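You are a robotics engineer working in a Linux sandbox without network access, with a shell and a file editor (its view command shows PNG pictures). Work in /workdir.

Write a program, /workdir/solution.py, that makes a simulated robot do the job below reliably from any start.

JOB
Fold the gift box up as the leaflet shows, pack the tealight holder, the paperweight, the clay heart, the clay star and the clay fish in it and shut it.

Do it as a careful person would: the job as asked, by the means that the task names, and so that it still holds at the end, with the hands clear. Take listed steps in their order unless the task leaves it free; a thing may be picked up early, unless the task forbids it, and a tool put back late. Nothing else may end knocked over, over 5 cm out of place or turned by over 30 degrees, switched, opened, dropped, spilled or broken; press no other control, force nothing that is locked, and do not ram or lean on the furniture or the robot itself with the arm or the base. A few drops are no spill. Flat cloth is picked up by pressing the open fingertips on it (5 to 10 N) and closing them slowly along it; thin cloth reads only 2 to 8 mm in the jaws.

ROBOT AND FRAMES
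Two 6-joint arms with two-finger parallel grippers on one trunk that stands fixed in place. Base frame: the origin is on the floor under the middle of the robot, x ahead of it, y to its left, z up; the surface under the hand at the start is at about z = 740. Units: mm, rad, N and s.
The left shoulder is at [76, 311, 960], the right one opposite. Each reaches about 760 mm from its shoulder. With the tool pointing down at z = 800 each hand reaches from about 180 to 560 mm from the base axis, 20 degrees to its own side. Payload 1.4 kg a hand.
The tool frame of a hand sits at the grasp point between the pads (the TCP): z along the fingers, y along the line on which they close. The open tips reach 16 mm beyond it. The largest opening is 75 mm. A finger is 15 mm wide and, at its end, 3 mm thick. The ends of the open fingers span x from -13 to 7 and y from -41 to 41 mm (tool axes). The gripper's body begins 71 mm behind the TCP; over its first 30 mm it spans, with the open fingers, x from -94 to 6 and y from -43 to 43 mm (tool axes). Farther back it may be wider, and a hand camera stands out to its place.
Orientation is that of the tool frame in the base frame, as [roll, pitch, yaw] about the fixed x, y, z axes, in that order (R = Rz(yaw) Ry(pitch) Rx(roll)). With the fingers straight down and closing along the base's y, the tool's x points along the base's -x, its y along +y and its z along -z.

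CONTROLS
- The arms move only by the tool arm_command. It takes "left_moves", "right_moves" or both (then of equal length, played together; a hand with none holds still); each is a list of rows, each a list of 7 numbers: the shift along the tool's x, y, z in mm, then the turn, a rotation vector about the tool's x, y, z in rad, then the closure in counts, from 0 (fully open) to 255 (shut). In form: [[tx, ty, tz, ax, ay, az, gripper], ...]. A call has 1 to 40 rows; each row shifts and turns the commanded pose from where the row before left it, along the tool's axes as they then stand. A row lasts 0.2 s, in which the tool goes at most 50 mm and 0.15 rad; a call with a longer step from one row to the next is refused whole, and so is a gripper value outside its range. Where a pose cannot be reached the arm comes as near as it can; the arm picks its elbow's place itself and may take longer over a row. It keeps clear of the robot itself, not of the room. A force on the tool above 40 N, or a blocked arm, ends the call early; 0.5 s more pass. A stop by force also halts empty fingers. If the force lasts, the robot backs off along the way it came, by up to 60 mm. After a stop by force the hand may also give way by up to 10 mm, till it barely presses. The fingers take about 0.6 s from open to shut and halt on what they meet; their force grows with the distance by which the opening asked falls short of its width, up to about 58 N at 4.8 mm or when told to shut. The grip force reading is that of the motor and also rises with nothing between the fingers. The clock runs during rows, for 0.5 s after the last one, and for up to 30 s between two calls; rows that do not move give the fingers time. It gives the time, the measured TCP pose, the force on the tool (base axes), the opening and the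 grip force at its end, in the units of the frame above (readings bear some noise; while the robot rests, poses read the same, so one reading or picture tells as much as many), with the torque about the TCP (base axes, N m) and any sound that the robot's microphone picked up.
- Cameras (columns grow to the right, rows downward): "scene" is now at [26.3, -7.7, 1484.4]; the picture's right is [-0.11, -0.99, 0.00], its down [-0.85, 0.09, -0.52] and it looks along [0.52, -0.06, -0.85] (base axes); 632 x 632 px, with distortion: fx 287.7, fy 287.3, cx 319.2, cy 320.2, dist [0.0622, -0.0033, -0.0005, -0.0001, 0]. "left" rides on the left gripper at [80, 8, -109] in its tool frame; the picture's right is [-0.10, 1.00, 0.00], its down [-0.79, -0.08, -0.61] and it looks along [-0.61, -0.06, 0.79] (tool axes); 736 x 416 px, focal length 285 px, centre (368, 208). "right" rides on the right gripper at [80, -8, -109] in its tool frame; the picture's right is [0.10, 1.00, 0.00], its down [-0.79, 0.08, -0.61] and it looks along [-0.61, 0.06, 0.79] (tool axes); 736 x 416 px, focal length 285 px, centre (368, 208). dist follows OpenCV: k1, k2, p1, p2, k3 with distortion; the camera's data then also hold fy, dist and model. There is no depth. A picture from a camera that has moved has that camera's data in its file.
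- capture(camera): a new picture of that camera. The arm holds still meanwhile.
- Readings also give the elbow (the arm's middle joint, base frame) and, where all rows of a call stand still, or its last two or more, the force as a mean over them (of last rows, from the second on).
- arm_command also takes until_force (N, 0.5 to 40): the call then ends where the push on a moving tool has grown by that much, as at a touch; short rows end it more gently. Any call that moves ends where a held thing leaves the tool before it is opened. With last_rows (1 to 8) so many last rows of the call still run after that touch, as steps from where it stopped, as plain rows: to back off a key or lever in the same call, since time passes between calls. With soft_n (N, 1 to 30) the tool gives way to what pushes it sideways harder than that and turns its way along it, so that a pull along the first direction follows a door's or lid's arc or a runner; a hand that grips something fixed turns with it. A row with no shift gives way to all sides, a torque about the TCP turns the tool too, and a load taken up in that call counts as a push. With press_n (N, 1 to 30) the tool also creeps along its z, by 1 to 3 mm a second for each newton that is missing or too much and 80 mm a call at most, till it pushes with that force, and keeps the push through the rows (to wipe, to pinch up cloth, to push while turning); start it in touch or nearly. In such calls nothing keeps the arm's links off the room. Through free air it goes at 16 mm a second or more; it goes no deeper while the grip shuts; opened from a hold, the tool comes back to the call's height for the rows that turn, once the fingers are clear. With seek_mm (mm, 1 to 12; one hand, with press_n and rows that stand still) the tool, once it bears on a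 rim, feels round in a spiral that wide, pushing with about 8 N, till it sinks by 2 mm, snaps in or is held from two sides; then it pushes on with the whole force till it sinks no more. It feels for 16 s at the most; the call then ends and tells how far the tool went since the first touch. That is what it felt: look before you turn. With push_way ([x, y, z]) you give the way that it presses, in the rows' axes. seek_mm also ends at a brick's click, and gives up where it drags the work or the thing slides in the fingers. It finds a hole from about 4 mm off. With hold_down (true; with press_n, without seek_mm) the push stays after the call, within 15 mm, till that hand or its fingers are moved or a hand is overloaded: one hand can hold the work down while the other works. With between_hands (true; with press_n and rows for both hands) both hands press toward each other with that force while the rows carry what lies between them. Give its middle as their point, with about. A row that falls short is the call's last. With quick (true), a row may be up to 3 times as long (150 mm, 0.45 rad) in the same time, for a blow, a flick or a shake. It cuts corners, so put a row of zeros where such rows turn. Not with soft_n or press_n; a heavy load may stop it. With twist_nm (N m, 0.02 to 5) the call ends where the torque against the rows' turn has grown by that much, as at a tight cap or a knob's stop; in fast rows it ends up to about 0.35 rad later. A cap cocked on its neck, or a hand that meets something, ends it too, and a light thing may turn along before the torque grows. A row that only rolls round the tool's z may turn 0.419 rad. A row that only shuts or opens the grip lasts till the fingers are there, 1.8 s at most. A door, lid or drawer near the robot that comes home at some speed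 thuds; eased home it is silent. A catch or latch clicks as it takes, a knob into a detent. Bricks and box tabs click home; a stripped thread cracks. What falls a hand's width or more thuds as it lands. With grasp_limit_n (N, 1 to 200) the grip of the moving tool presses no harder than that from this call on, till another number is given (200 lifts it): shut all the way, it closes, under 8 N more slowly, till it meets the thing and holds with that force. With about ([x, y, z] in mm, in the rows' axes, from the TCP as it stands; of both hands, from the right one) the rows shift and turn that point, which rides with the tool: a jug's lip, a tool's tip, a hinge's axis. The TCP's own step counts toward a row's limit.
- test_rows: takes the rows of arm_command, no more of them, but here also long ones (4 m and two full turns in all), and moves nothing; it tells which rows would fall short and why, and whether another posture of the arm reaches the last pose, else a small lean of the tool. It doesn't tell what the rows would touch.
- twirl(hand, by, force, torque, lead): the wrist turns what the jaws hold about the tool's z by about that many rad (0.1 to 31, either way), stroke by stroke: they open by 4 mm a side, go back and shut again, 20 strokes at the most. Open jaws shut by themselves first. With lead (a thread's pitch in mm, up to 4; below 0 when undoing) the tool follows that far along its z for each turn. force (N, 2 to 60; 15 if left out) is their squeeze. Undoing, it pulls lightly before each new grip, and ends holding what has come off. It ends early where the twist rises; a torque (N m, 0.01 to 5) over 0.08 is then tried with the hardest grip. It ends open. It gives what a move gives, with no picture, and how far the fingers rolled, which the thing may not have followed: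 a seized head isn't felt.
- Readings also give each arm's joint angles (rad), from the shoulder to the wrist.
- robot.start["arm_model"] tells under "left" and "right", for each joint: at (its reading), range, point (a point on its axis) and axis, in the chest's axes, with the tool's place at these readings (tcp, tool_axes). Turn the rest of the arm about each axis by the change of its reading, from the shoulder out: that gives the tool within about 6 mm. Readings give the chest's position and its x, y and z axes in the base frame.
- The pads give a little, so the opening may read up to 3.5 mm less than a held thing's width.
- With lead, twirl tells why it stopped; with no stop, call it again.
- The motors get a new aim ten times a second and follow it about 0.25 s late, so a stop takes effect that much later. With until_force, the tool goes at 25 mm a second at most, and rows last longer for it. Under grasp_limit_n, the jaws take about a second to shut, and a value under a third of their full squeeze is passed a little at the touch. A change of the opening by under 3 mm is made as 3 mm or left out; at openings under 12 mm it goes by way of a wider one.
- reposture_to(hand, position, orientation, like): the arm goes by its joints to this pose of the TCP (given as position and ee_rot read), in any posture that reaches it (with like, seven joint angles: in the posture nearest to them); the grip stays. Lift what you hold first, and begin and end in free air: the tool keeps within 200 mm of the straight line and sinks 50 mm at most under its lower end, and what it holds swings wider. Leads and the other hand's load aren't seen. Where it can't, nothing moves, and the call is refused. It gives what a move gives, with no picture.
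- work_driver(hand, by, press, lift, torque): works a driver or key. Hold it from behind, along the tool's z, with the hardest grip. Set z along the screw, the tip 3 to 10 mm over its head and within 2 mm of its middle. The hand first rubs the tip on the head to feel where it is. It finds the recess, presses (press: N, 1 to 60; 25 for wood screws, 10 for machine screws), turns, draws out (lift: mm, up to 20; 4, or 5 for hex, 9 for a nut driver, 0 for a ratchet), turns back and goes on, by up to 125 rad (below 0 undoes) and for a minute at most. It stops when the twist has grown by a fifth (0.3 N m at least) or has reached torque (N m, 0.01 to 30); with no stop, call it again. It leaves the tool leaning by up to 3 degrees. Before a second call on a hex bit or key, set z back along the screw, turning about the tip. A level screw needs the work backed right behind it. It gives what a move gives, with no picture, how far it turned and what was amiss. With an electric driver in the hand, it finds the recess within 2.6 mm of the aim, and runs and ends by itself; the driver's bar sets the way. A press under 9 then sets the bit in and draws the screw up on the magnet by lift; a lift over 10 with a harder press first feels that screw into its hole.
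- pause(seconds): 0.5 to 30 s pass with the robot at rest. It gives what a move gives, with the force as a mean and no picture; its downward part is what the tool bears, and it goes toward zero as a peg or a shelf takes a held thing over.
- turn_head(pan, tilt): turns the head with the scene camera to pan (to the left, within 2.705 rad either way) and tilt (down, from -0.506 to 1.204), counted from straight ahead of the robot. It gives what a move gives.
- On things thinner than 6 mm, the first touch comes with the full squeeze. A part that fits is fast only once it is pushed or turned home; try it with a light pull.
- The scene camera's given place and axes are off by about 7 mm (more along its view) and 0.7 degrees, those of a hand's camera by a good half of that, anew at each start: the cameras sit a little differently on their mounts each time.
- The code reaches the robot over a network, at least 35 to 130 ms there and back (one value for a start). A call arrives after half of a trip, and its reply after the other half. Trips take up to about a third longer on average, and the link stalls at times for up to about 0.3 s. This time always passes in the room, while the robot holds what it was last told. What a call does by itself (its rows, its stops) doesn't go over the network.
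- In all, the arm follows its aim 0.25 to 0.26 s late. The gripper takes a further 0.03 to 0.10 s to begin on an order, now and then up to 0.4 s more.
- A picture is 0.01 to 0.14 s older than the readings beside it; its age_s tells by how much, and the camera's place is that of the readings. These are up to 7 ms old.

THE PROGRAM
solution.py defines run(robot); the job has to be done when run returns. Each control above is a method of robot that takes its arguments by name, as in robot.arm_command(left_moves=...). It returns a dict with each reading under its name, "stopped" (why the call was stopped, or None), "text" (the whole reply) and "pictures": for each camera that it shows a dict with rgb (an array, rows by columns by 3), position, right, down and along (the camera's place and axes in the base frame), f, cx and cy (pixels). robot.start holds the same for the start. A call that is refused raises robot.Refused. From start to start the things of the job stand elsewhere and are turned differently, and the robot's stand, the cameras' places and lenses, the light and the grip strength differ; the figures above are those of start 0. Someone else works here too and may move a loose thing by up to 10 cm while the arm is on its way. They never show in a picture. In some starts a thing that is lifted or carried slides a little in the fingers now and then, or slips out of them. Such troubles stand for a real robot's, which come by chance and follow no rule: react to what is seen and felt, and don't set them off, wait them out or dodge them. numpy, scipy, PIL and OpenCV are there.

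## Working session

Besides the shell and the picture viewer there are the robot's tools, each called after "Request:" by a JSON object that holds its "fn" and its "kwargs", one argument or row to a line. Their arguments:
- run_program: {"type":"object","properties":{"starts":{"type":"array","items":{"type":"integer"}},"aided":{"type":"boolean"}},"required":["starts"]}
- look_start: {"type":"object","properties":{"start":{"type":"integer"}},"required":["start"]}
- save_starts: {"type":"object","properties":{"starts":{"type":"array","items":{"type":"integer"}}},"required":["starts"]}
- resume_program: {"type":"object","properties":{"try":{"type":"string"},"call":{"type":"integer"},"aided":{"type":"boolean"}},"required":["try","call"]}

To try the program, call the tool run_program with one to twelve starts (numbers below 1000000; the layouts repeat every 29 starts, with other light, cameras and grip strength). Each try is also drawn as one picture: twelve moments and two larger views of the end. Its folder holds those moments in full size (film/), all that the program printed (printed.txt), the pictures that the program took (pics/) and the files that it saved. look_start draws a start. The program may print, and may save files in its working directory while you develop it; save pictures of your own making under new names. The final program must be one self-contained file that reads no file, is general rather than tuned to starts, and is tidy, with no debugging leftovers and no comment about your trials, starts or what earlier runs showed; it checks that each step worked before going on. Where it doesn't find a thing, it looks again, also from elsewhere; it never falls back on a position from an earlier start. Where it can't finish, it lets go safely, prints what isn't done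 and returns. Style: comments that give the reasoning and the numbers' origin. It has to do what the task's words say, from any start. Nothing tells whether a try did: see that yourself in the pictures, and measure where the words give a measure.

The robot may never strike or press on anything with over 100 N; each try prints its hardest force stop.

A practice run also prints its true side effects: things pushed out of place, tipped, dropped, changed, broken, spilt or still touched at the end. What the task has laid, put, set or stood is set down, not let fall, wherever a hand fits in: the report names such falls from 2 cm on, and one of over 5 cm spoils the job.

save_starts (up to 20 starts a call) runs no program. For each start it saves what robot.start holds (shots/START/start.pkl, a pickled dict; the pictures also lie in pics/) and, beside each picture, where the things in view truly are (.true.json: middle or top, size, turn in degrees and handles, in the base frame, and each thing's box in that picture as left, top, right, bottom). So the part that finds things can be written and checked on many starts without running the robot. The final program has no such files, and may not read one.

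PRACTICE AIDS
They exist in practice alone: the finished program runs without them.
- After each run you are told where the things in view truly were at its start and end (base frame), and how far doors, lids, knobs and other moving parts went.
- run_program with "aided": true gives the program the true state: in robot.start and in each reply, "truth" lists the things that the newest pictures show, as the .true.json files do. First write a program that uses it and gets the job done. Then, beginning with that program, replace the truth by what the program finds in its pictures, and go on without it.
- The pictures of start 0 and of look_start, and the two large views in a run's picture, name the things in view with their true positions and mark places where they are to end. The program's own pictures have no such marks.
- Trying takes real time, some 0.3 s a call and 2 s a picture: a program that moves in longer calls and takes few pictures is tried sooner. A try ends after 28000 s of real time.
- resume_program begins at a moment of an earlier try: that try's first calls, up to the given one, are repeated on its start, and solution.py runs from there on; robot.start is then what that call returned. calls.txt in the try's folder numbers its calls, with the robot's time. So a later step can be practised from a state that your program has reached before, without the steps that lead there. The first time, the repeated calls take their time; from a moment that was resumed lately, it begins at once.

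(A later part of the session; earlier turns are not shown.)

Request:
{"fn": "run_program", "kwargs": {
  "starts": [428,439,449,462,455,446,452,453,456,458,461,463],
  "aided": true
}}

```text
start 428: the program ran to its end; ended at 1454 s after 522 calls; force stops 0; side effects: gift pebble was dropped, not set down; paperweight was let fall 6 cm into its place; picture: runs/096_start428/film.png
truly, at the start (base frame, mm): gift box middle [349.0, 9.0, 741.0], turned -174.0 degrees; tealight holder middle [384.0, -489.0, 749.0], turned 94.0 degrees; gift box inside top [349.0, 7.0, 743.0], turned -174.0 degrees; paperweight middle [482.0, -448.0, 749.0], turned 83.0 degrees; clay heart middle [223.0, 355.0, 748.0], turned 31.0 degrees; clay star middle [296.0, 278.0, 748.0], turned 166.0 degrees; clay fish middle [635.0, 208.0, 748.0], turned -89.0 degrees; gift box right front ear middle [216.0, 109.0, 741.0], turned to -0.0 degrees (shut 90.0, open 0.0); gift box front wall middle [338.0, 121.0, 741.0], turned to -0.0 degrees (shut 90.0, open 0.0); gift box wall top middle [335.0, 150.0, 741.0], turned to -0.0 degrees (shut 90.0, open 0.0); gift box inner wall middle [332.0, 178.0, 741.0], turned to -0.0 degrees (shut 90.0, open 0.0); gift box right side middle [227.0, -3.0, 741.0], turned to 0.0 degrees (shut 90.0, open 0.0); gift box lid flap middle [380.0, -311.0, 741.0], turned to 0.0 degrees (shut 90.0, open 0.0); gift box left front ear middle [459.0, 133.0, 741.0], turned to -0.0 degrees (shut 90.0, open 0.0); gift box right back ear middle [238.0, -114.0, 741.0], turned to 0.0 degrees (shut 90.0, open 0.0); gift box left side middle [470.0, 21.0, 741.0], turned to 0.0 degrees (shut 90.0, open 0.0)
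truly, at the end (base frame, mm): gift box middle [318.0, 22.0, 741.0], turned -177.0 degrees; gift box inside top [318.0, 21.0, 743.0], turned -177.0 degrees; clay star middle [363.0, 59.0, 751.0], turned 45.0 degrees; gift box wall top middle [313.0, 106.0, 792.0], turned to 94.9 degrees (shut 90.0, open 0.0); gift box front wall middle [313.0, 109.0, 767.0], turned to 89.5 degrees (shut 90.0, open 0.0); leaflet middle [585.0, -171.0, 873.0], turned -68.0 degrees; gift box inner wall middle [313.0, 102.0, 767.0], turned to 84.3 degrees (shut 90.0, open 0.0)
truly, parts that move: gift box right front ear turns from 90 (shut) to 0 (open) degrees: -0 at the start, -19.4 to 147.3 on the way, 89.6 at the end; gift box front wall turns from 90 (shut) to 0 (open) degrees: -0 at the start, -0.1 to 91.1 on the way, 89.5 at the end; gift box wall top turns from 90 (shut) to 0 (open) degrees: -0 at the start, -0.2 to 142.4 on the way, 94.9 at the end; gift box inner wall turns from 90 (shut) to 0 (open) degrees: -0 at the start, -0 to 107 on the way, 84.3 at the end; gift box right side turns from 90 (shut) to 0 (open) degrees: 0 at the start, 0 to 143.1 on the way, 89.8 at the end; gift box lid flap turns from 90 (shut) to 0 (open) degrees: 0 at the start, 0 to 110.9 on the way, 85.8 at the end; gift box left front ear turns from 90 (shut) to 0 (open) degrees: -0 at the start, -14.2 to 147.4 on the way, 89.6 at the end; gift box right back ear turns from 90 (shut) to 0 (open) degrees: 0 at the start, -19.3 to 161.5 on the way, 89.5 at the end

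start 439: the program ran to its end; ended at 1679 s after 615 calls; force stops 0; side effects: none; picture: runs/096_start439/film.png
truly, at the start (base frame, mm): gift box middle [480.0, 117.0, 741.0], turned -157.0 degrees; tealight holder middle [458.0, -325.0, 749.0], turned -98.0 degrees; gift box inside top [480.0, 116.0, 743.0], turned -157.0 degrees; paperweight middle [730.0, -304.0, 749.0], turned -57.0 degrees; clay heart middle [418.0, 468.0, 748.0], turned -175.0 degrees; clay star middle [625.0, 493.0, 748.0], turned -19.0 degrees; clay fish middle [490.0, 379.0, 748.0], turned -22.0 degrees; gift box right back ear middle [412.0, -34.0, 741.0], turned to 0.0 degrees (shut 90.0, open 0.0); gift box right side middle [367.0, 69.0, 741.0], turned to 0.0 degrees (shut 90.0, open 0.0); gift box right lid wing middle [465.0, -131.0, 741.0], turned to 0.0 degrees (shut 90.0, open 0.0); gift box back wall middle [524.0, 14.0, 741.0], turned to -0.0 degrees (shut 90.0, open 0.0); gift box right front ear middle [323.0, 172.0, 741.0], turned to -0.0 degrees (shut 90.0, open 0.0); gift box lid middle [566.0, -84.0, 741.0], turned to 0.0 degrees (shut 90.0, open 0.0); gift box lid flap middle [607.0, -178.0, 741.0], turned to 0.0 degrees (shut 90.0, open 0.0); gift box front wall middle [435.0, 220.0, 741.0], turned to -0.0 degrees (shut 90.0, open 0.0); gift box wall top middle [424.0, 247.0, 741.0], turned to -0.0 degrees (shut 90.0, open 0.0)
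truly, at the end (base frame, mm): clay star middle [474.0, 77.0, 751.0], turned 0.0 degrees; gift box wall top middle [426.0, 125.0, 792.0], turned to 94.9 degrees (shut 90.0, open 0.0); gift box front wall middle [426.0, 128.0, 767.0], turned to 89.5 degrees (shut 90.0, open 0.0); gift box inner wall middle [426.0, 121.0, 767.0], turned to 84.3 degrees (shut 90.0, open 0.0)
truly, parts that move: gift box right back ear turns from 90 (shut) to 0 (open) degrees: 0 at the start, -10.7 to 160.9 on the way, 89.5 at the end; gift box right side turns from 90 (shut) to 0 (open) degrees: 0 at the start, 0 to 139.8 on the way, 89.8 at the end; gift box right lid wing turns from 90 (shut) to 0 (open) degrees: 0 at the start, -0.3 to 159.9 on the way, 93.4 at the end; gift box back wall turns from 90 (shut) to 0 (open) degrees: -0 at the start, -1.8 to 90.5 on the way, 87.7 at the end; gift box right front ear turns from 90 (shut) to 0 (open) degrees: -0 at the start, -10.7 to 146.6 on the way, 89.6 at the end; gift box lid turns from 90 (shut) to 0 (open) degrees: 0 at the start, -0.9 to 94.6 on the way, 94.6 at the end; gift box lid flap turns from 90 (shut) to 0 (open) degrees: 0 at the start, 0 to 112.2 on the way, 85.1 at the end; gift box front wall turns from 90 (shut) to 0 (open) degrees: -0 at the start, -0.1 to 91.2 on the way, 89.5 at the end

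start 449: the program ran to its end; ended at 1660 s after 569 calls; force stops 0; side effects: gift star was dropped, not set down; clay star was let fall 5 cm into its place; picture: runs/096_start449/film.png
truly, at the start (base frame, mm): gift box middle [481.0, 68.0, 741.0], turned -169.0 degrees; tealight holder middle [411.0, -412.0, 749.0], turned 85.0 degrees; gift box inside top [482.0, 67.0, 743.0], turned -169.0 degrees; paperweight middle [696.0, -373.0, 749.0], turned -143.0 degrees; clay heart middle [471.0, 371.0, 748.0], turned -2.0 degrees; clay star middle [384.0, 308.0, 748.0], turned 85.0 degrees; clay fish middle [586.0, 373.0, 748.0], turned -150.0 degrees; gift box right front ear middle [340.0, 155.0, 741.0], turned to -0.0 degrees (shut 90.0, open 0.0); gift box wall top middle [454.0, 207.0, 741.0], turned to -0.0 degrees (shut 90.0, open 0.0); gift box front wall middle [460.0, 179.0, 741.0], turned to -0.0 degrees (shut 90.0, open 0.0); gift box inner wall middle [449.0, 235.0, 741.0], turned to -0.0 degrees (shut 90.0, open 0.0); gift box right side middle [361.0, 45.0, 741.0], turned to 0.0 degrees (shut 90.0, open 0.0); gift box left front ear middle [579.0, 202.0, 741.0], turned to -0.0 degrees (shut 90.0, open 0.0); gift box right back ear middle [383.0, -65.0, 741.0], turned to 0.0 degrees (shut 90.0, open 0.0); gift box left side middle [601.0, 92.0, 741.0], turned to 0.0 degrees (shut 90.0, open 0.0); gift box back wall middle [503.0, -42.0, 741.0], turned to -0.0 degrees (shut 90.0, open 0.0)
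truly, at the end (base frame, mm): gift box middle [434.0, 34.0, 741.0], turned -179.0 degrees; tealight holder middle [382.0, -9.0, 752.0], turned 136.0 degrees; gift box inside top [434.0, 32.0, 743.0], turned -179.0 degrees; paperweight middle [482.0, -7.0, 752.0], turned 169.0 degrees; clay heart middle [379.0, 61.0, 751.0], turned -42.0 degrees; clay star middle [483.0, 66.0, 751.0], turned -72.0 degrees; clay fish middle [430.0, 5.0, 751.0], turned 91.0 degrees; gift box wall top middle [431.0, 117.0, 792.0], turned to 95.0 degrees (shut 90.0, open 0.0); gift box front wall middle [431.0, 120.0, 767.0], turned to 89.5 degrees (shut 90.0, open 0.0); gift box inner wall middle [432.0, 113.0, 767.0], turned to 84.2 degrees (shut 90.0, open 0.0); gift box lid flap middle [432.0, 109.0, 766.0], turned to 85.4 degrees (shut 90.0, open 0.0)
truly, parts that move: gift box right front ear turns from 90 (shut) to 0 (open) degrees: -0 at the start, -23.8 to 147.6 on the way, 89.6 at the end; gift box wall top turns from 90 (shut) to 0 (open) degrees: -0 at the start, -0.2 to 143.9 on the way, 95 at the end; gift box front wall turns from 90 (shut) to 0 (open) degrees: -0 at the start, -0.1 to 90.7 on the way, 89.5 at the end; gift box inner wall turns from 90 (shut) to 0 (open) degrees: -0 at the start, -0 to 106.6 on the way, 84.2 at the end; gift box right side turns from 90 (shut) to 0 (open) degrees: 0 at the start, -0.1 to 144.7 on the way, 89.8 at the end; gift box left front ear turns from 90 (shut) to 0 (open) degrees: -0 at the start, -12.8 to 147 on the way, 89.6 at the end; gift box right back ear turns from 90 (shut) to 0 (open) degrees: 0 at the start, -23.7 to 161.2 on the way, 89.5 at the end; gift box left side turns from 90 (shut) to 0 (open) degrees: 0 at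 the start, 0 to 140.7 on the way, 89.8 at the end

start 462: the program ran to its end; ended at 1597 s after 571 calls; force stops 0; side effects: tealight holder was let fall 5 cm into its place; picture: runs/096_start462/film.png
truly, at the start (base frame, mm): gift box middle [512.0, 111.0, 741.0], turned -176.0 degrees; tealight holder middle [490.0, -317.0, 749.0], turned 129.0 degrees; gift box inside top [512.0, 110.0, 743.0], turned -176.0 degrees; paperweight middle [690.0, -273.0, 749.0], turned -85.0 degrees; clay heart middle [464.0, 346.0, 748.0], turned 1.0 degrees; clay star middle [344.0, 324.0, 748.0], turned -153.0 degrees; gift box right front ear middle [383.0, 216.0, 741.0], turned to -0.0 degrees (shut 90.0, open 0.0); gift box right side middle [390.0, 103.0, 741.0], turned to 0.0 degrees (shut 90.0, open 0.0); gift box wall top middle [503.0, 252.0, 741.0], turned to -0.0 degrees (shut 90.0, open 0.0); gift box front wall middle [504.0, 223.0, 741.0], turned to -0.0 degrees (shut 90.0, open 0.0); gift box inner wall middle [501.0, 280.0, 741.0], turned to -0.0 degrees (shut 90.0, open 0.0); gift box right back ear middle [397.0, -8.0, 741.0], turned to 0.0 degrees (shut 90.0, open 0.0); gift box lid flap middle [532.0, -210.0, 741.0], turned to 0.0 degrees (shut 90.0, open 0.0); gift box back wall middle [519.0, -1.0, 741.0], turned to -0.0 degrees (shut 90.0, open 0.0); gift box left front ear middle [626.0, 231.0, 741.0], turned to -0.0 degrees (shut 90.0, open 0.0); gift box left side middle [633.0, 119.0, 741.0], turned to 0.0 degrees (shut 90.0, open 0.0)
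truly, at the end (base frame, mm): gift box middle [434.0, 46.0, 741.0], turned -179.0 degrees; tealight holder middle [380.0, 0.0, 752.0], turned 160.0 degrees; paperweight middle [482.0, 4.0, 752.0], turned -133.0 degrees; clay heart middle [380.0, 77.0, 751.0], turned -38.0 degrees; clay star middle [481.0, 84.0, 751.0], turned 71.0 degrees; clay fish middle [429.0, 23.0, 751.0], turned -90.0 degrees; gift box wall top middle [432.0, 130.0, 793.0], turned to 84.6 degrees (shut 90.0, open 0.0); gift box front wall middle [432.0, 133.0, 767.0], turned to 89.5 degrees (shut 90.0, open 0.0); gift box inner wall middle [432.0, 126.0, 768.0], turned to 95.2 degrees (shut 90.0, open 0.0)
truly, parts that move: gift box right front ear turns from 90 (shut) to 0 (open) degrees: -0 at the start, -26.1 to 147.2 on the way, 89.6 at the end; gift box right side turns from 90 (shut) to 0 (open) degrees: 0 at the start, -0.1 to 145.6 on the way, 89 at the end; gift box wall top turns from 90 (shut) to 0 (open) degrees: -0 at the start, -0.2 to 144.9 on the way, 84.6 at the end; gift box front wall turns from 90 (shut) to 0 (open) degrees: -0 at the start, -0.1 to 90.4 on the way, 89.5 at the end; gift box inner wall turns from 90 (shut) to 0 (open) degrees: -0 at the start, -0 to 109.2 on the way, 95.2 at the end; gift box right back ear turns from 90 (shut) to 0 (open) degrees: 0 at the start, -26.1 to 161.2 on the way, 89.6 at the end; gift box lid flap turns from 90 (shut) to 0 (open) degrees: 0 at the start, -0.1 to 106 on the way, 86 at the end; gift box back wall turns from 90 (shut) to 0 (open) degrees: -0 at the start, -1.1 to 90.5 on the way, 87.6 at the end

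start 455: the program ran to its end; ended at 1531 s after 553 calls; force stops 0; side effects: clay heart was let fall 4 cm into its place; picture: runs/096_start455/film.png
truly, at the start (base frame, mm): gift box middle [471.0, 10.0, 741.0], turned -177.0 degrees; tealight holder middle [374.0, -436.0, 749.0], turned -5.0 degrees; gift box inside top [471.0, 8.0, 743.0], turned -177.0 degrees; paperweight middle [628.0, -410.0, 749.0], turned 0.0 degrees; clay heart middle [577.0, 281.0, 748.0], turned -18.0 degrees; clay star middle [382.0, 244.0, 748.0], turned -1.0 degrees; clay fish middle [749.0, 169.0, 748.0], turned 42.0 degrees; gift box right lid wing middle [369.0, -217.0, 741.0], turned to 0.0 degrees (shut 90.0, open 0.0); gift box right back ear middle [354.0, -107.0, 741.0], turned to 0.0 degrees (shut 90.0, open 0.0); gift box right side middle [349.0, 5.0, 741.0], turned to 0.0 degrees (shut 90.0, open 0.0); gift box lid middle [480.0, -209.0, 741.0], turned to 0.0 degrees (shut 90.0, open 0.0); gift box back wall middle [476.0, -102.0, 741.0], turned to -0.0 degrees (shut 90.0, open 0.0); gift box lid flap middle [485.0, -311.0, 741.0], turned to 0.0 degrees (shut 90.0, open 0.0); gift box right front ear middle [344.0, 117.0, 741.0], turned to -0.0 degrees (shut 90.0, open 0.0); gift box left lid wing middle [592.0, -207.0, 741.0], turned to 0.0 degrees (shut 90.0, open 0.0); gift box left back ear middle [598.0, -96.0, 741.0], turned to 0.0 degrees (shut 90.0, open 0.0)
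truly, at the end (base frame, mm): gift box middle [385.0, 8.0, 741.0], turned 178.0 degrees; clay star middle [432.0, 38.0, 751.0], turned -140.0 degrees; gift box wall top middle [387.0, 91.0, 793.0], turned to 86.8 degrees (shut 90.0, open 0.0); gift box front wall middle [387.0, 95.0, 767.0], turned to 89.5 degrees (shut 90.0, open 0.0)
truly, parts that move: gift box right lid wing turns from 90 (shut) to 0 (open) degrees: 0 at the start, -1.8 to 155.4 on the way, 90.6 at the end; gift box right back ear turns from 90 (shut) to 0 (open) degrees: 0 at the start, -26.3 to 161.3 on the way, 89.6 at the end; gift box right side turns from 90 (shut) to 0 (open) degrees: 0 at the start, -0.6 to 145.6 on the way, 88.9 at the end; gift box lid turns from 90 (shut) to 0 (open) degrees: 0 at the start, -1 to 93 on the way, 93 at the end; gift box back wall turns from 90 (shut) to 0 (open) degrees: -0 at the start, -1.9 to 90.5 on the way, 87.6 at the end; gift box lid flap turns from 90 (shut) to 0 (open) degrees: 0 at the start, 0 to 107.3 on the way, 86.3 at the end; gift box right front ear turns from 90 (shut) to 0 (open) degrees: -0 at the start, -26.3 to 146.9 on the way, 89.6 at the end; gift box left lid wing turns from 90 (shut) to 0 (open) degrees: 0 at the start, 0 to 157.7 on the way, 91.7 at the end

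start 446: the program ran to its end; ended at 1629 s after 581 calls; force stops 1, the hardest at 40 N; side effects: gift star was dropped, not set down; clay star was let fall 6 cm into its place; picture: runs/096_start446/film.png
truly, at the start (base frame, mm): gift box middle [400.0, 62.0, 741.0], turned 156.0 degrees; tealight holder middle [343.0, -341.0, 749.0], turned -55.0 degrees; gift box inside top [399.0, 60.0, 743.0], turned 156.0 degrees; paperweight middle [441.0, -366.0, 749.0], turned 130.0 degrees; clay heart middle [410.0, 330.0, 748.0], turned -39.0 degrees; clay star middle [483.0, 448.0, 748.0], turned 176.0 degrees; clay fish middle [547.0, 296.0, 748.0], turned 52.0 degrees; gift box right front ear middle [334.0, 214.0, 741.0], turned to -0.0 degrees (shut 90.0, open 0.0); gift box right side middle [288.0, 111.0, 741.0], turned to 0.0 degrees (shut 90.0, open 0.0); gift box front wall middle [445.0, 164.0, 741.0], turned to -0.0 degrees (shut 90.0, open 0.0); gift box wall top middle [457.0, 191.0, 741.0], turned to -0.0 degrees (shut 90.0, open 0.0); gift box inner wall middle [468.0, 217.0, 741.0], turned to -0.0 degrees (shut 90.0, open 0.0); gift box right back ear middle [243.0, 9.0, 741.0], turned to 0.0 degrees (shut 90.0, open 0.0); gift box right lid wing middle [208.0, -97.0, 741.0], turned to 0.0 degrees (shut 90.0, open 0.0); gift box back wall middle [354.0, -41.0, 741.0], turned to -0.0 degrees (shut 90.0, open 0.0); gift box lid middle [311.0, -139.0, 741.0], turned to 0.0 degrees (shut 90.0, open 0.0)
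truly, at the end (base frame, mm): gift box middle [389.0, 35.0, 741.0], turned -179.0 degrees; tealight holder middle [339.0, -8.0, 752.0], turned -14.0 degrees; gift box inside top [389.0, 33.0, 743.0], turned -179.0 degrees; paperweight middle [435.0, -6.0, 752.0], turned -88.0 degrees; clay heart middle [336.0, 65.0, 751.0], turned -88.0 degrees; clay star middle [435.0, 71.0, 751.0], turned 45.0 degrees; clay fish middle [389.0, 1.0, 751.0], turned -93.0 degrees; gift box wall top middle [387.0, 118.0, 792.0], turned to 92.3 degrees (shut 90.0, open 0.0); gift box front wall middle [387.0, 122.0, 767.0], turned to 89.4 degrees (shut 90.0, open 0.0); gift box inner wall middle [387.0, 115.0, 767.0], turned to 86.9 degrees (shut 90.0, open 0.0)
truly, parts that move: gift box right front ear turns from 90 (shut) to 0 (open) degrees: -0 at the start, -15.7 to 146.9 on the way, 89.6 at the end; gift box right side turns from 90 (shut) to 0 (open) degrees: 0 at the start, 0 to 141.9 on the way, 89.4 at the end; gift box front wall turns from 90 (shut) to 0 (open) degrees: -0 at the start, -0.1 to 91.1 on the way, 89.4 at the end; gift box wall top turns from 90 (shut) to 0 (open) degrees: -0 at the start, -0.2 to 144 on the way, 92.3 at the end; gift box inner wall turns from 90 (shut) to 0 (open) degrees: -0 at the start, -0 to 110.1 on the way, 86.9 at the end; gift box right back ear turns from 90 (shut) to 0 (open) degrees: 0 at the start, -15.6 to 161.3 on the way, 89.5 at the end; gift box right lid wing turns from 90 (shut) to 0 (open) degrees: 0 at the start, 0 to 162 on the way, 95.1 at the end; gift box back wall turns from 90 (shut) to 0 (open) degrees: -0 at the start, -1.7 to 90.5 on the way, 87.6 at the end

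start 452: the program ran to its end; ended at 1435 s after 519 calls; force stops 0; side effects: none; picture: runs/096_start452/film.png
truly, at the start (base frame, mm): gift box middle [384.0, 102.0, 741.0], turned 175.0 degrees; tealight holder middle [428.0, -351.0, 749.0], turned 166.0 degrees; gift box inside top [384.0, 100.0, 743.0], turned 175.0 degrees; paperweight middle [565.0, -336.0, 749.0], turned 142.0 degrees; clay heart middle [312.0, 501.0, 748.0], turned -11.0 degrees; clay star middle [313.0, 365.0, 748.0], turned 160.0 degrees; clay fish middle [550.0, 442.0, 748.0], turned 93.0 degrees; gift box right front ear middle [272.0, 225.0, 741.0], turned to -0.0 degrees (shut 90.0, open 0.0); gift box lid flap middle [355.0, -218.0, 741.0], turned to 0.0 degrees (shut 90.0, open 0.0); gift box wall top middle [396.0, 243.0, 741.0], turned to -0.0 degrees (shut 90.0, open 0.0); gift box inner wall middle [399.0, 271.0, 741.0], turned to -0.0 degrees (shut 90.0, open 0.0); gift box front wall middle [394.0, 214.0, 741.0], turned to -0.0 degrees (shut 90.0, open 0.0); gift box right side middle [262.0, 113.0, 741.0], turned to 0.0 degrees (shut 90.0, open 0.0); gift box left front ear middle [515.0, 203.0, 741.0], turned to -0.0 degrees (shut 90.0, open 0.0); gift box lid middle [364.0, -116.0, 741.0], turned to 0.0 degrees (shut 90.0, open 0.0); gift box right lid wing middle [253.0, -110.0, 741.0], turned to 0.0 degrees (shut 90.0, open 0.0)
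truly, at the end (base frame, mm): gift box middle [382.0, 36.0, 741.0], turned 180.0 degrees; clay star middle [429.0, 72.0, 751.0], turned 13.0 degrees; gift box wall top middle [382.0, 120.0, 792.0], turned to 91.1 degrees (shut 90.0, open 0.0); gift box front wall middle [382.0, 123.0, 767.0], turned to 89.4 degrees (shut 90.0, open 0.0); gift box inner wall middle [382.0, 116.0, 767.0], turned to 88.2 degrees (shut 90.0, open 0.0)
truly, parts that move: gift box right front ear turns from 90 (shut) to 0 (open) degrees: -0 at the start, -24.9 to 147 on the way, 89.6 at the end; gift box lid flap turns from 90 (shut) to 0 (open) degrees: 0 at the start, -0.1 to 108.2 on the way, 86.1 at the end; gift box wall top turns from 90 (shut) to 0 (open) degrees: -0 at the start, -0.2 to 143.4 on the way, 91.1 at the end; gift box inner wall turns from 90 (shut) to 0 (open) degrees: -0 at the start, -0 to 96.3 on the way, 88.2 at the end; gift box front wall turns from 90 (shut) to 0 (open) degrees: -0 at the start, -0.1 to 91 on the way, 89.4 at the end; gift box right side turns from 90 (shut) to 0 (open) degrees: 0 at the start, 0 to 145.1 on the way, 89.3 at the end; gift box left front ear turns from 90 (shut) to 0 (open) degrees: -0 at the start, -17 to 147 on the way, 89.6 at the end; gift box lid turns from 90 (shut) to 0 (open) degrees: 0 at the start, -0.9 to 93.5 on the way, 93.5 at the end

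start 453: the program ran to its end; ended at 1669 s after 594 calls; force stops 1, the hardest at 40 N; side effects: none; picture: runs/096_start453/film.png
truly, at the start (base frame, mm): gift box middle [412.0, 98.0, 741.0], turned -178.0 degrees; tealight holder middle [312.0, -414.0, 749.0], turned 127.0 degrees; gift box inside top [412.0, 97.0, 743.0], turned -178.0 degrees; paperweight middle [535.0, -299.0, 749.0], turned -63.0 degrees; clay heart middle [389.0, 496.0, 748.0], turned 177.0 degrees; clay star middle [292.0, 346.0, 748.0], turned -171.0 degrees; clay fish middle [554.0, 331.0, 748.0], turned 111.0 degrees; gift box right front ear middle [287.0, 207.0, 741.0], turned to -0.0 degrees (shut 90.0, open 0.0); gift box wall top middle [408.0, 240.0, 741.0], turned to -0.0 degrees (shut 90.0, open 0.0); gift box front wall middle [409.0, 211.0, 741.0], turned to -0.0 degrees (shut 90.0, open 0.0); gift box inner wall middle [407.0, 268.0, 741.0], turned to -0.0 degrees (shut 90.0, open 0.0); gift box right side middle [290.0, 95.0, 741.0], turned to 0.0 degrees (shut 90.0, open 0.0); gift box left front ear middle [531.0, 215.0, 741.0], turned to -0.0 degrees (shut 90.0, open 0.0); gift box lid flap middle [422.0, -223.0, 741.0], turned to 0.0 degrees (shut 90.0, open 0.0); gift box left side middle [534.0, 102.0, 741.0], turned to 0.0 degrees (shut 90.0, open 0.0); gift box right back ear middle [294.0, -17.0, 741.0], turned to 0.0 degrees (shut 90.0, open 0.0)
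truly, at the end (base frame, mm): gift box middle [394.0, 41.0, 741.0], turned -179.0 degrees; tealight holder middle [343.0, -5.0, 752.0], turned -171.0 degrees; paperweight middle [439.0, -1.0, 752.0], turned 77.0 degrees; clay star middle [437.0, 77.0, 751.0], turned 75.0 degrees; clay fish middle [391.0, 11.0, 751.0], turned 90.0 degrees; gift box wall top middle [392.0, 125.0, 793.0], turned to 87.4 degrees (shut 90.0, open 0.0); gift box front wall middle [392.0, 128.0, 767.0], turned to 89.5 degrees (shut 90.0, open 0.0); gift box inner wall middle [393.0, 121.0, 768.0], turned to 92.1 degrees (shut 90.0, open 0.0)
truly, parts that move: gift box right front ear turns from 90 (shut) to 0 (open) degrees: -0 at the start, -21.9 to 147.2 on the way, 89.6 at the end; gift box wall top turns from 90 (shut) to 0 (open) degrees: -0 at the start, -0.2 to 139.5 on the way, 87.4 at the end; gift box front wall turns from 90 (shut) to 0 (open) degrees: -0 at the start, -0.1 to 90.6 on the way, 89.5 at the end; gift box inner wall turns from 90 (shut) to 0 (open) degrees: -0 at the start, -0 to 110.7 on the way, 92.1 at the end; gift box right side turns from 90 (shut) to 0 (open) degrees: 0 at the start, 0 to 144 on the way, 89 at the end; gift box left front ear turns from 90 (shut) to 0 (open) degrees: -0 at the start, -13 to 147.7 on the way, 89.6 at the end; gift box lid flap turns from 90 (shut) to 0 (open) degrees: 0 at the start, -0.1 to 108.8 on the way, 85.3 at the end; gift box left side turns from 90 (shut) to 0 (open) degrees: 0 at the start, 0 to 140.8 on the way, 89 at the end

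start 456: the program ran to its end; ended at 1654 s after 568 calls; force stops 0; side effects: none; picture: runs/096_start456/film.png
truly, at the start (base frame, mm): gift box middle [418.0, 141.0, 741.0], turned -179.0 degrees; tealight holder middle [649.0, -250.0, 749.0], turned -151.0 degrees; gift box inside top [418.0, 139.0, 743.0], turned -179.0 degrees; paperweight middle [413.0, -380.0, 749.0], turned -119.0 degrees; clay heart middle [436.0, 433.0, 748.0], turned 15.0 degrees; clay fish middle [308.0, 470.0, 748.0], turned 75.0 degrees; gift box right front ear middle [294.0, 252.0, 741.0], turned to -0.0 degrees (shut 90.0, open 0.0); gift box inner wall middle [416.0, 310.0, 741.0], turned to -0.0 degrees (shut 90.0, open 0.0); gift box wall top middle [416.0, 282.0, 741.0], turned to -0.0 degrees (shut 90.0, open 0.0); gift box front wall middle [416.0, 253.0, 741.0], turned to -0.0 degrees (shut 90.0, open 0.0); gift box right side middle [295.0, 139.0, 741.0], turned to 0.0 degrees (shut 90.0, open 0.0); gift box left front ear middle [538.0, 255.0, 741.0], turned to -0.0 degrees (shut 90.0, open 0.0); gift box right back ear middle [297.0, 28.0, 741.0], turned to 0.0 degrees (shut 90.0, open 0.0); gift box left side middle [540.0, 142.0, 741.0], turned to 0.0 degrees (shut 90.0, open 0.0); gift box lid flap middle [421.0, -181.0, 741.0], turned to 0.0 degrees (shut 90.0, open 0.0); gift box back wall middle [419.0, 29.0, 741.0], turned to -0.0 degrees (shut 90.0, open 0.0)
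truly, at the end (base frame, mm): clay star middle [434.0, 40.0, 751.0], turned 119.0 degrees; gift box wall top middle [389.0, 94.0, 793.0], turned to 89.8 degrees (shut 90.0, open 0.0); gift box front wall middle [389.0, 97.0, 767.0], turned to 89.4 degrees (shut 90.0, open 0.0); gift box inner wall middle [389.0, 90.0, 767.0], turned to 89.4 degrees (shut 90.0, open 0.0)
truly, parts that move: gift box right front ear turns from 90 (shut) to 0 (open) degrees: -0 at the start, -23.4 to 146.9 on the way, 89.6 at the end; gift box inner wall turns from 90 (shut) to 0 (open) degrees: -0 at the start, -0 to 105.5 on the way, 89.4 at the end; gift box wall top turns from 90 (shut) to 0 (open) degrees: -0 at the start, -0.2 to 137 on the way, 89.8 at the end; gift box front wall turns from 90 (shut) to 0 (open) degrees: -0 at the start, -0.1 to 90.5 on the way, 89.4 at the end; gift box right side turns from 90 (shut) to 0 (open) degrees: 0 at the start, 0 to 144.6 on the way, 89.2 at the end; gift box left front ear turns from 90 (shut) to 0 (open) degrees: -0 at the start, -24.3 to 147.3 on the way, 89.6 at the end; gift box right back ear turns from 90 (shut) to 0 (open) degrees: 0 at the start, -23.4 to 161.1 on the way, 89.5 at the end; gift box left side turns from 90 (shut) to 0 (open) degrees: 0 at the start, 0 to 144.9 on the way, 89.2 at the end

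start 458: the program ran to its end; ended at 1396 s after 499 calls; force stops 0; side effects: tealight holder was let fall 5 cm into its place; picture: runs/096_start458/film.png
truly, at the start (base frame, mm): gift box middle [423.0, -17.0, 741.0], turned -166.0 degrees; tealight holder middle [407.0, -554.0, 749.0], turned 76.0 degrees; gift box inside top [424.0, -19.0, 743.0], turned -166.0 degrees; paperweight middle [423.0, -434.0, 749.0], turned 40.0 degrees; clay heart middle [473.0, 318.0, 748.0], turned -165.0 degrees; clay star middle [375.0, 260.0, 748.0], turned 24.0 degrees; clay fish middle [639.0, 339.0, 748.0], turned 9.0 degrees; gift box right front ear middle [278.0, 63.0, 741.0], turned to -0.0 degrees (shut 90.0, open 0.0); gift box wall top middle [389.0, 120.0, 741.0], turned to -0.0 degrees (shut 90.0, open 0.0); gift box inner wall middle [383.0, 147.0, 741.0], turned to -0.0 degrees (shut 90.0, open 0.0); gift box front wall middle [396.0, 92.0, 741.0], turned to -0.0 degrees (shut 90.0, open 0.0); gift box right side middle [304.0, -47.0, 741.0], turned to 0.0 degrees (shut 90.0, open 0.0); gift box right back ear middle [331.0, -155.0, 741.0], turned to 0.0 degrees (shut 90.0, open 0.0); gift box left front ear middle [515.0, 121.0, 741.0], turned to -0.0 degrees (shut 90.0, open 0.0); gift box right lid wing middle [368.0, -260.0, 741.0], turned to 0.0 degrees (shut 90.0, open 0.0); gift box left side middle [542.0, 12.0, 741.0], turned to 0.0 degrees (shut 90.0, open 0.0)
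truly, at the end (base frame, mm): gift box middle [391.0, 10.0, 741.0], turned -177.0 degrees; tealight holder middle [343.0, -34.0, 752.0], turned 161.0 degrees; paperweight middle [440.0, -32.0, 752.0], turned -139.0 degrees; clay heart middle [340.0, 42.0, 751.0], turned 157.0 degrees; clay star middle [441.0, 44.0, 751.0], turned -96.0 degrees; clay fish middle [391.0, -16.0, 751.0], turned -85.0 degrees; gift box wall top middle [387.0, 93.0, 792.0], turned to 94.8 degrees (shut 90.0, open 0.0); gift box front wall middle [387.0, 96.0, 767.0], turned to 89.5 degrees (shut 90.0, open 0.0)
truly, parts that move: gift box right front ear turns from 90 (shut) to 0 (open) degrees: -0 at the start, -25.3 to 147.1 on the way, 89.6 at the end; gift box wall top turns from 90 (shut) to 0 (open) degrees: -0 at the start, -0.1 to 144.2 on the way, 94.8 at the end; gift box inner wall turns from 90 (shut) to 0 (open) degrees: -0 at the start, -0 to 108.7 on the way, 84.4 at the end; gift box front wall turns from 90 (shut) to 0 (open) degrees: -0 at the start, -0.1 to 90.7 on the way, 89.5 at the end; gift box right side turns from 90 (shut) to 0 (open) degrees: 0 at the start, 0 to 145.2 on the way, 89.8 at the end; gift box right back ear turns from 90 (shut) to 0 (open) degrees: 0 at the start, -25.2 to 161.5 on the way, 89.5 at the end; gift box left front ear turns from 90 (shut) to 0 (open) degrees: -0 at the start, -9.9 to 147.3 on the way, 89.6 at the end; gift box right lid wing turns from 90 (shut) to 0 (open) degrees: 0 at the start, 0 to 157.6 on the way, 92 at the end

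start 461: the program ran to its end; ended at 1415 s after 514 calls; force stops 0; side effects: none; picture: runs/096_start461/film.png
truly, at the start (base frame, mm): gift box middle [455.0, 104.0, 741.0], turned 171.0 degrees; tealight holder middle [310.0, -420.0, 749.0], turned -49.0 degrees; gift box inside top [455.0, 103.0, 743.0], turned 171.0 degrees; paperweight middle [374.0, -331.0, 749.0], turned -76.0 degrees; clay heart middle [536.0, 359.0, 748.0], turned -34.0 degrees; clay star middle [233.0, 238.0, 748.0], turned 116.0 degrees; clay fish middle [313.0, 429.0, 748.0], turned 161.0 degrees; gift box right lid wing middle [309.0, -97.0, 741.0], turned to 0.0 degrees (shut 90.0, open 0.0); gift box right front ear middle [352.0, 235.0, 741.0], turned to -0.0 degrees (shut 90.0, open 0.0); gift box right back ear middle [316.0, 14.0, 741.0], turned to 0.0 degrees (shut 90.0, open 0.0); gift box right side middle [334.0, 124.0, 741.0], turned to 0.0 degrees (shut 90.0, open 0.0); gift box lid middle [420.0, -112.0, 741.0], turned to 0.0 degrees (shut 90.0, open 0.0); gift box front wall middle [473.0, 215.0, 741.0], turned to -0.0 degrees (shut 90.0, open 0.0); gift box wall top middle [478.0, 244.0, 741.0], turned to -0.0 degrees (shut 90.0, open 0.0); gift box back wall middle [437.0, -6.0, 741.0], turned to -0.0 degrees (shut 90.0, open 0.0); gift box inner wall middle [482.0, 272.0, 741.0], turned to -0.0 degrees (shut 90.0, open 0.0)
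truly, at the end (base frame, mm): gift box middle [380.0, 27.0, 741.0], turned -180.0 degrees; tealight holder middle [329.0, -16.0, 752.0], turned 12.0 degrees; clay star middle [429.0, 63.0, 751.0], turned 37.0 degrees; gift box wall top middle [380.0, 110.0, 793.0], turned to 90.1 degrees (shut 90.0, open 0.0); gift box front wall middle [380.0, 113.0, 767.0], turned to 89.4 degrees (shut 90.0, open 0.0); gift box inner wall middle [380.0, 106.0, 767.0], turned to 89.1 degrees (shut 90.0, open 0.0)
truly, parts that move: gift box right lid wing turns from 90 (shut) to 0 (open) degrees: 0 at the start, 0 to 159.1 on the way, 92.9 at the end; gift box right front ear turns from 90 (shut) to 0 (open) degrees: -0 at the start, -25.6 to 146.8 on the way, 89.6 at the end; gift box right back ear turns from 90 (shut) to 0 (open) degrees: 0 at the start, -25.6 to 161 on the way, 89.4 at the end; gift box right side turns from 90 (shut) to 0 (open) degrees: 0 at the start, 0 to 145.4 on the way, 89.4 at the end; gift box lid turns from 90 (shut) to 0 (open) degrees: 0 at the start, -0.9 to 93.3 on the way, 93.3 at the end; gift box front wall turns from 90 (shut) to 0 (open) degrees: -0 at the start, -0.1 to 90.2 on the way, 89.4 at the end; gift box wall top turns from 90 (shut) to 0 (open) degrees: -0 at the start, -0.2 to 140.2 on the way, 90.1 at the end; gift box back wall turns from 90 (shut) to 0 (open) degrees: -0 at the start, -3.1 to 90.5 on the way, 87.6 at the end

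start 463: the program ran to its end; ended at 1566 s after 566 calls; force stops 0; side effects: none; picture: runs/096_start463/film.png
truly, at the start (base frame, mm): gift box middle [429.0, 85.0, 741.0], turned 177.0 degrees; tealight holder middle [461.0, -331.0, 749.0], turned 76.0 degrees; gift box inside top [429.0, 83.0, 743.0], turned 177.0 degrees; paperweight middle [574.0, -389.0, 749.0], turned 76.0 degrees; clay heart middle [447.0, 422.0, 748.0], turned -128.0 degrees; clay star middle [476.0, 515.0, 748.0], turned 178.0 degrees; clay fish middle [337.0, 341.0, 748.0], turned 55.0 degrees; gift box right front ear middle [313.0, 204.0, 741.0], turned to -0.0 degrees (shut 90.0, open 0.0); gift box inner wall middle [437.0, 254.0, 741.0], turned to -0.0 degrees (shut 90.0, open 0.0); gift box wall top middle [436.0, 226.0, 741.0], turned to -0.0 degrees (shut 90.0, open 0.0); gift box front wall middle [434.0, 197.0, 741.0], turned to -0.0 degrees (shut 90.0, open 0.0); gift box right side middle [307.0, 91.0, 741.0], turned to 0.0 degrees (shut 90.0, open 0.0); gift box lid flap middle [413.0, -236.0, 741.0], turned to 0.0 degrees (shut 90.0, open 0.0); gift box left front ear middle [556.0, 191.0, 741.0], turned to -0.0 degrees (shut 90.0, open 0.0); gift box left side middle [551.0, 79.0, 741.0], turned to 0.0 degrees (shut 90.0, open 0.0); gift box right back ear middle [301.0, -20.0, 741.0], turned to 0.0 degrees (shut 90.0, open 0.0)
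truly, at the end (base frame, mm): clay star middle [441.0, 55.0, 751.0], turned -75.0 degrees; gift box wall top middle [389.0, 106.0, 792.0], turned to 91.5 degrees (shut 90.0, open 0.0); gift box front wall middle [389.0, 110.0, 767.0], turned to 89.4 degrees (shut 90.0, open 0.0); gift box inner wall middle [389.0, 103.0, 767.0], turned to 87.8 degrees (shut 90.0, open 0.0)
truly, parts that move: gift box right front ear turns from 90 (shut) to 0 (open) degrees: -0 at the start, -23.6 to 147.1 on the way, 89.6 at the end; gift box inner wall turns from 90 (shut) to 0 (open) degrees: -0 at the start, -0 to 109.4 on the way, 87.8 at the end; gift box wall top turns from 90 (shut) to 0 (open) degrees: -0 at the start, -0.3 to 145.3 on the way, 91.5 at the end; gift box front wall turns from 90 (shut) to 0 (open) degrees: -0 at the start, -0.1 to 91.1 on the way, 89.4 at the end; gift box right side turns from 90 (shut) to 0 (open) degrees: 0 at the start, 0 to 144.6 on the way, 89.3 at the end; gift box lid flap turns from 90 (shut) to 0 (open) degrees: 0 at the start, -0.1 to 108.1 on the way, 86.2 at the end; gift box left front ear turns from 90 (shut) to 0 (open) degrees: -0 at the start, -12.4 to 147.3 on the way, 89.6 at the end; gift box left side turns from 90 (shut) to 0 (open) degrees: 0 at the start, 0 to 140.6 on the way, 89.3 at the end
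```

```bash
cd /workdir; dev/s 096; grep -c EXPERIMENT runs/096*/out.txt; for r in 428 449 462 455 446 458; do echo "## $r"; grep -A7 EXPERIMENT runs/096_start$r/out.txt | cut -c1-170; done
```

```text
start428 1310s/1825r looks 13:3 15:2 17:2 20:0 21:3 | 11:left 17:T[experiment] DONE call 522 real 2119
start439 1558s/2231r looks 4:4 6:3 10:4 11:6 13:3 17:2 20:0 21:2 | 11:leftx2 DONE call 615 real 2464
start446 1508s/2048r looks 4:4 5:3 10:2 13:3 19:2 20:0 21:2 | 11:T[stopped in row 2 (left hand): the force ] 11:left 19:T[experiment] DONE call 581 real 2280
start449 1536s/2176r looks 6:4 10:2 12:3 13:4 19:2 20:0 21:2 | 11:left 19:T[experiment] DONE call 569 real 2403
start452 1317s/1754r looks 4:2 13:3 20:0 21:2 | 11:leftx3 DONE call 519 real 1984
start453 1548s/2157r looks 4:3 6:4 12:4 13:3 20:0 21:2 | 11:left 12:T[stopped in row 5 (right hand): the force] DONE call 594 real 2384
start455 1411s/1938r looks 4:3 15:2 18:3 20:0 21:2 | 11:left 18:left 18:T[stopped in row 1 (left hand): the held t] 18:T[experiment] DONE call 553 real 2176
start456 1532s/2183r looks 4:3 6:4 12:3 13:3 20:0 21:2 | 11:left DONE call 568 real 2411
start458 1278s/1690r looks 16:2 20:0 21:2 | 11:leftx2 16:T[experiment] DONE call 499 real 1923
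start461 1297s/1791r looks 4:3 13:3 20:0 21:2 | 11:left DONE call 514 real 2035
start462 1475s/2120r looks 4:4 6:3 12:3 13:3 16:2 20:0 21:2 | 11:left 16:T[experiment] DONE call 571 real 2351
start463 1447s/1979r looks 4:3 5:3 13:4 19:2 20:0 21:2 | 11:left 19:left 19:T[stopped in row 8 (left hand): the held t] DONE call 566 real 2210
runs/096_start428/out.txt:1
runs/096_start439/out.txt:0
runs/096_start446/out.txt:1
runs/096_start449/out.txt:1
runs/096_start452/out.txt:0
runs/096_start453/out.txt:0
runs/096_start455/out.txt:1
runs/096_start456/out.txt:0
runs/096_start458/out.txt:1
runs/096_start461/out.txt:0
runs/096_start462/out.txt:1
runs/096_start463/out.txt:0
## 428
  EXPERIMENT drop paperweight
TROUBLE experiment
 look 1202 box [303.1 -20.2] 0.5 err [0.6 0.3] -0.5 fit 0.000 
  item paperweight right [350.  -60.9 742.7] [-0.1  0.3  0. ] 0.82 48 20 [ 0.  0. -1.] err [-1.5 -0.4]
  held 47.6 17.0 [-1.  -0.1  0.3]
  down 47.6 [ 4.1 -1.   1. ]
 look 1242 box [303.1 -20.2] 0.5 err [0.5 0.3] -0.5 fit 0.000 
== 18 pack the clay heart (call 442, 1242 s, real 1721, near 338)
## 449
  EXPERIMENT drop clay star
TROUBLE experiment
 look 1495 box [438.9  41.7] 0.8 err [-0.8 -0.6] 0.8 fit 0.000 
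  item clay star left [486.7  73.7 742.7] [-2.9 -0.4  0. ] 1.3 52 17 [ 0.2  0.2 -1. ] err [-3.  -3.6]
  held 49.5 16.5 [ 0.3 -0.5 -1. ]
  down 49.1 [ 3.2  0.2 -0.5]
 look 1536 box [438.9  41.7] 0.8 err [-0.8 -0.6] 0.8 fit 0.000 
== 20 check the packing (call 528, 1536 s, real 2176, near 391)
## 462
  EXPERIMENT drop tealight holder
TROUBLE experiment
 look 1332 box [443.5  40.6] -0.4 err [-0.8  0.1] -0.4 fit 0.000 
  item tealight holder right [393.    1.4 742.7] [-2.3  3.3  0. ] 0.84 56 15 [ 0.  0. -1.] err [1.8 1.9]
  held 54.1 16.5 [ 0.1  0.2 -1.6]
   misfit 0.02
  down 54.1 [ 1.2  0.9 -1. ]
 look 1364 box [443.5  40.7] -0.4 err [-0.8  0.1] -0.4 fit 0.000 
## 455
  EXPERIMENT drop clay heart
TROUBLE experiment
 look 1340 box [388.   10.9] -2.4 err [ 0.6 -1.3] 0.6 fit 0.000 
  item clay heart left [340.1  41.9 742.7] [ 1.5 -1.3  0. ] 0.97 46 14 [ 0.  0. -1.] err [ 1.7 -7.3]
  held 41.4 15.9 [-0.1  0.1  0.2]
  down 41.4 [0.2 0.2 0.8]
 look 1371 box [387.9  10.9] -2.3 err [ 0.5 -1.3] 0.7 fit 0.000 
== 19 pack the clay star (call 498, 1371 s, real 1884, near 335)
## 446
  EXPERIMENT drop clay star
TROUBLE experiment
 look 1465 box [401.5  15.4] 0.1 err [-0.8  0.5] 0.1 fit 0.000 
  item clay star left [453.1  44.3 742.7] [-3.4 -0.4  0. ] 1.28 51 18 [ 0.2  0.2 -1. ] err [-1.2 -3.5]
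  held 47.9 16.7 [-0.3  0.8 -1.5]
  down 47.3 [ 3.1 -0.9 -0.8]
 look 1508 box [401.5  15.4] 0.1 err [-0.8  0.5] 0.1 fit 0.000 
== 20 check the packing (call 540, 1508 s, real 2048, near 357)
## 458
  EXPERIMENT drop tealight holder
TROUBLE experiment
 look 1129 box [383.4  10.4] 0.9 err [-0.3  1. ] -0.1 fit 0.000 
  item tealight holder right [330.6 -34.2 742.7] [-2.1  1.7  0. ] 0.94 56 14 [-0.2 -0.2 -1. ] err [0.9 1.5]
  held 53.5 15.5 [-0.9  1.1 -4.6]
   misfit 0.023
  down 53.5 [-1.8 -2.1 -4.9]
 look 1162 box [383.5  10.3] 0.8 err [-0.2  1. ] -0.2 fit 0.000 
```

```bash
cd /workdir; grep -B9 -A3 "TROUBLE stopped" runs/096_start446/out.txt | cut -c1-210; echo; grep -B9 -A3 "TROUBLE stopped" runs/096_start453/out.txt | cut -c1-210; echo; grep "== \| look" runs/096_start428/out.txt | cut -c1-110 | sed -n '8,70p'
```

```text
 look 703 box [398.7  13.8] 0.3 err [-0.5  0.9] 0.3 fit 0.000 fbe=89() fs=84() 
== 11 roll the front wall (call 259, 703 s, real 957, near 50)
  plan left 47.3 20.0 [ 0.  -0.1 -1. ] (30, array([  2. , -41. ,   5.9]))
    hold r miss [ 2.5  0.4 -0.7] x [-2.4 -6.3 21.9] gap 0.0 42.4  fbe=91.6   
    met l miss [ 1.8  1.6 -0.4]  gap 65.6 0.5 tilt [ 0.2 -0.2 -0.3] err [-0.5 -0.1] 0.3  
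    waited l miss [ 2.5  2.7 -0.7]  gap 55.8 3.0 tilt [0.5 0.5 0.2] inner=15.7 top=24.1 ffe=90.0 fs=85.8   
  lead left 18 [ 0.  0. -3.] [-3.4  2.2  4.5]
  lead right 90 [ -0.    5.9 -21. ] [ 0.7 -2.1  1. ]
  !! 736.7 stopped in row 2 (left hand): the force on the tool passed its limit at 40 N (the readings are from after the stop); the commanded pose is now the measured one []
TROUBLE stopped in row 2 (left hand): the force on the tool passed its limit at 40 N (the readings are from after the stop); the commanded pose is now the measured one
 look 748 box [399.9  13.3] 0.4 err [-0.4  0.5] 0.4 fit 0.000 top=7(9.6) inner=8(2.7) 
  plan left 49.1 20.0 [ 0.  -0.7 -0.7] (30, array([ -7.9, 112.1,   5.6]))
    hold r miss [-1.3 -0.3 -2.4] x [2.1 0.8 8.8] gap 0.0 42.1  top=9.6 inner=2.7 ffe=86.2 fs=83.9   

  plan right 31.8 20.0 [-0.1  0.2 -1. ] (17, array([ -45.2, -167.4,    3.3]))
    hold l miss [-0.3 -0.2 -0.4] x [-1.4 -1.9 11. ] gap 0.0 35.8    
    met r miss [ 0.2 -0.3 -0.3]  gap 53.6 1.4 tilt [-0.1  0.1  0.1] err [-1.7 -0.4] 0.1  
 look 999 box [397.2  19.2] -0.2 err [-1.1 -0.1] -0.2 fit 0.000 fw=7(9.1) 
  plan right 20.8 19.0 [-0.2  0.5 -0.8] (30, array([ -48. , -174.7,    4.8]))
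    hold l miss [1.8 0.4 1.3] x [-6.   0.6 20.1] gap 0.0 35.4  fw=9.1   
  lead left 119 [  5.8  -0.  -20.7] [-0.2 -1.3  0.2]
  lead right 70 [-7.  0.  0.] [-0.3  0.   0.4]
  !! 1016.2 stopped in row 5 (right hand): the force on the tool passed its limit at 40 N (the readings are from after the stop); the commanded pose is now the measured one []
TROUBLE stopped in row 5 (right hand): the force on the tool passed its limit at 40 N (the readings are from after the stop); the commanded pose is now the measured one
 look 1031 box [397.2  19.9] -0.4 err [-1.  -0.4] -0.4 fit 0.000 fw=8(9.2) 
  plan right 32.2 20.0 [-0.1  0.2 -1. ] (17, array([ -45.2, -167.4,    3.3]))
    hold l miss [-1.1 -0.7 -0.5] x [-1.6 -2.7 12.1] gap 0.0 35.4    

== 4 slide the blank into reach (call 68, 143 s, real 217, near 999)
 look 171 box [383.    7.3] 0.9 err [ 0.4 -0.2] -0.1 fit 0.000 
== 5 fold the near side up (call 80, 171 s, real 271, near 312)
 look 214 box [383.4   7.6] 0.7 err [ 0.8 -0.8] -0.3 fit 0.000 ns=8() 
 look 273 box [383.5   7.8] 0.6 err [-0.1 -0.6] -0.4 fit 0.000 ns=82() 
== 6 fold the far side up (call 119, 273 s, real 415, near 38)
 look 315 box [383.3   7.6] 0.9 err [0.8 0.2] -0.1 fit 0.000 fs=9() 
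 look 372 box [383.9   8.7] 1.0 err [ 0.3 -0.7] -1.0 fit 0.000 fs=85() 
== 7 fold the near front ear in (call 155, 372 s, real 543, near 39)
 look 410 box [384.    8.6] 1.0 err [0.4 0.2] -1.0 fit 0.000 nfe=100(86.0) ns=81() 
== 8 fold the far front ear in (call 165, 410 s, real 595, near 87)
 look 450 box [384.    8.6] 1.0 err [0.5 0.2] -1.0 fit 0.000 ffe=91() fs=85() 
== 9 fold the near back ear in (call 175, 450 s, real 653, near 34)
 look 489 box [383.6   8.6] 0.9 err [0.  0.1] -0.1 fit 0.000 nbe=89() ns=82() 
== 10 fold the far back ear in (call 185, 489 s, real 707, near 43)
 look 532 box [383.5   8.5] 0.9 err [-0.1  0. ] -0.1 fit 0.000 fbe=89() fs=85() 
== 11 roll the front wall (call 195, 532 s, real 763, near 50)
 look 576 box [383.7   8.8] 0.9 err [ 0.2 -0.6] -0.1 fit 0.000 top=8(5.4) inner=3(4.1) 
 look 612 box [383.7   8.7] 1.0 err [ 0.2 -0.8] -0.0 fit 0.000 front=2(-0.0) top=21(26.8) inner=11(7.4) 
 look 649 box [384.    8.8] 0.9 err [ 0.5 -0.7] -0.1 fit 0.000 front=0(0.7) top=85(82.4) inner=5(7.5) 
 look 687 box [384.3  10. ] 0.8 err [ 0.7 -0.5] -0.2 fit 0.000 front=24(23.1) top=78(79.8) inner=10(6.2) 
 look 746 box [385.1   9.9] 0.9 err [ 0.6 -0.5] -0.1 fit 0.000 front=89(89.5) top=80(80.7) inner=81() 
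== 12 fold the far wing up (call 285, 746 s, real 1058, near 29)
 look 791 box [384.9   9.9] 0.9 err [ 0.4 -0.6] -0.1 fit 0.000 fw=9(9.1) 
 look 836 box [385.1   9.8] 0.9 err [ 0.5 -0.7] -0.1 fit 0.000 fw=94(93.9) 
== 13 fold the near wing up (call 313, 836 s, real 1184, near 17)
 look 882 box [385.1   9.8] 0.8 err [ 0.5 -0.7] -0.2 fit 0.000 nw=6(4.8) 
 look 929 box [385.2   9.7] 0.7 err [-0.3 -0.7] -0.3 fit 0.000 nw=11(9.8) 
 look 977 box [385.3   9.8] 0.7 err [-0.2 -0.7] -0.3 fit 0.000 nw=90(93.0) 
== 14 fold the flap up (call 356, 977 s, real 1380, near 35)
 look 1023 box [385.4   9.7] 0.7 err [-0.1 -0.7] -0.3 fit 0.000 flap=10(11.0) 
 look 1064 box [385.5   9.7] 0.7 err [-0.1 -0.8] -0.3 fit 0.000 flap=56(54.9) 
== 15 pack the clay fish (call 380, 1064 s, real 1493, near 36)
 look 1097 box [302.7 -20.3] 0.6 err [0.1 0.2] -0.4 fit 0.000 no: fish
 look 1120 box [302.7 -20.3] 0.6 err [0.2 0.2] -0.4 fit 0.000 
== 16 pack the tealight holder (call 398, 1120 s, real 1570, near 375)
 look 1157 box [303.2 -20.2] 0.5 err [0.6 0.3] -0.5 fit 0.000 
== 17 pack the paperweight (call 411, 1157 s, real 1618, near 336)
 look 1202 box [303.1 -20.2] 0.5 err [0.6 0.3] -0.5 fit 0.000 
 look 1242 box [303.1 -20.2] 0.5 err [0.5 0.3] -0.5 fit 0.000 
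== 18 pack the clay heart (call 442, 1242 s, real 1721, near 338)
 look 1275 box [303.3 -20.2] 0.5 err [0.7 0.3] -0.5 fit 0.000 
== 19 pack the clay star (call 455, 1275 s, real 1762, near 296)
 look 1310 box [303.2 -20.2] 0.5 err [0.6 0.3] -0.5 fit 0.000 
== 20 check the packing (call 469, 1310 s, real 1825, near 321)
== 21 shut the box (call 469, 1310 s, real 1825, near 999)
 look 1338 box [327.3  -0.4] 1.0 err [0.7 0.1] -1.0 fit 0.000 
 look 1397 box [328.1   2.6] 2.6 err [0.6 0.1] -0.4 fit 0.000 back=38(40.2) lid=6(4.8) flap=55(54.3) 
 look 1454 box [328.   8.] 2.8 err [0.5 0.5] -0.2 fit 0.000 back=86() lid=96() flap=88() no: fish,older,eight,
== DONE call 522 real 2119
```

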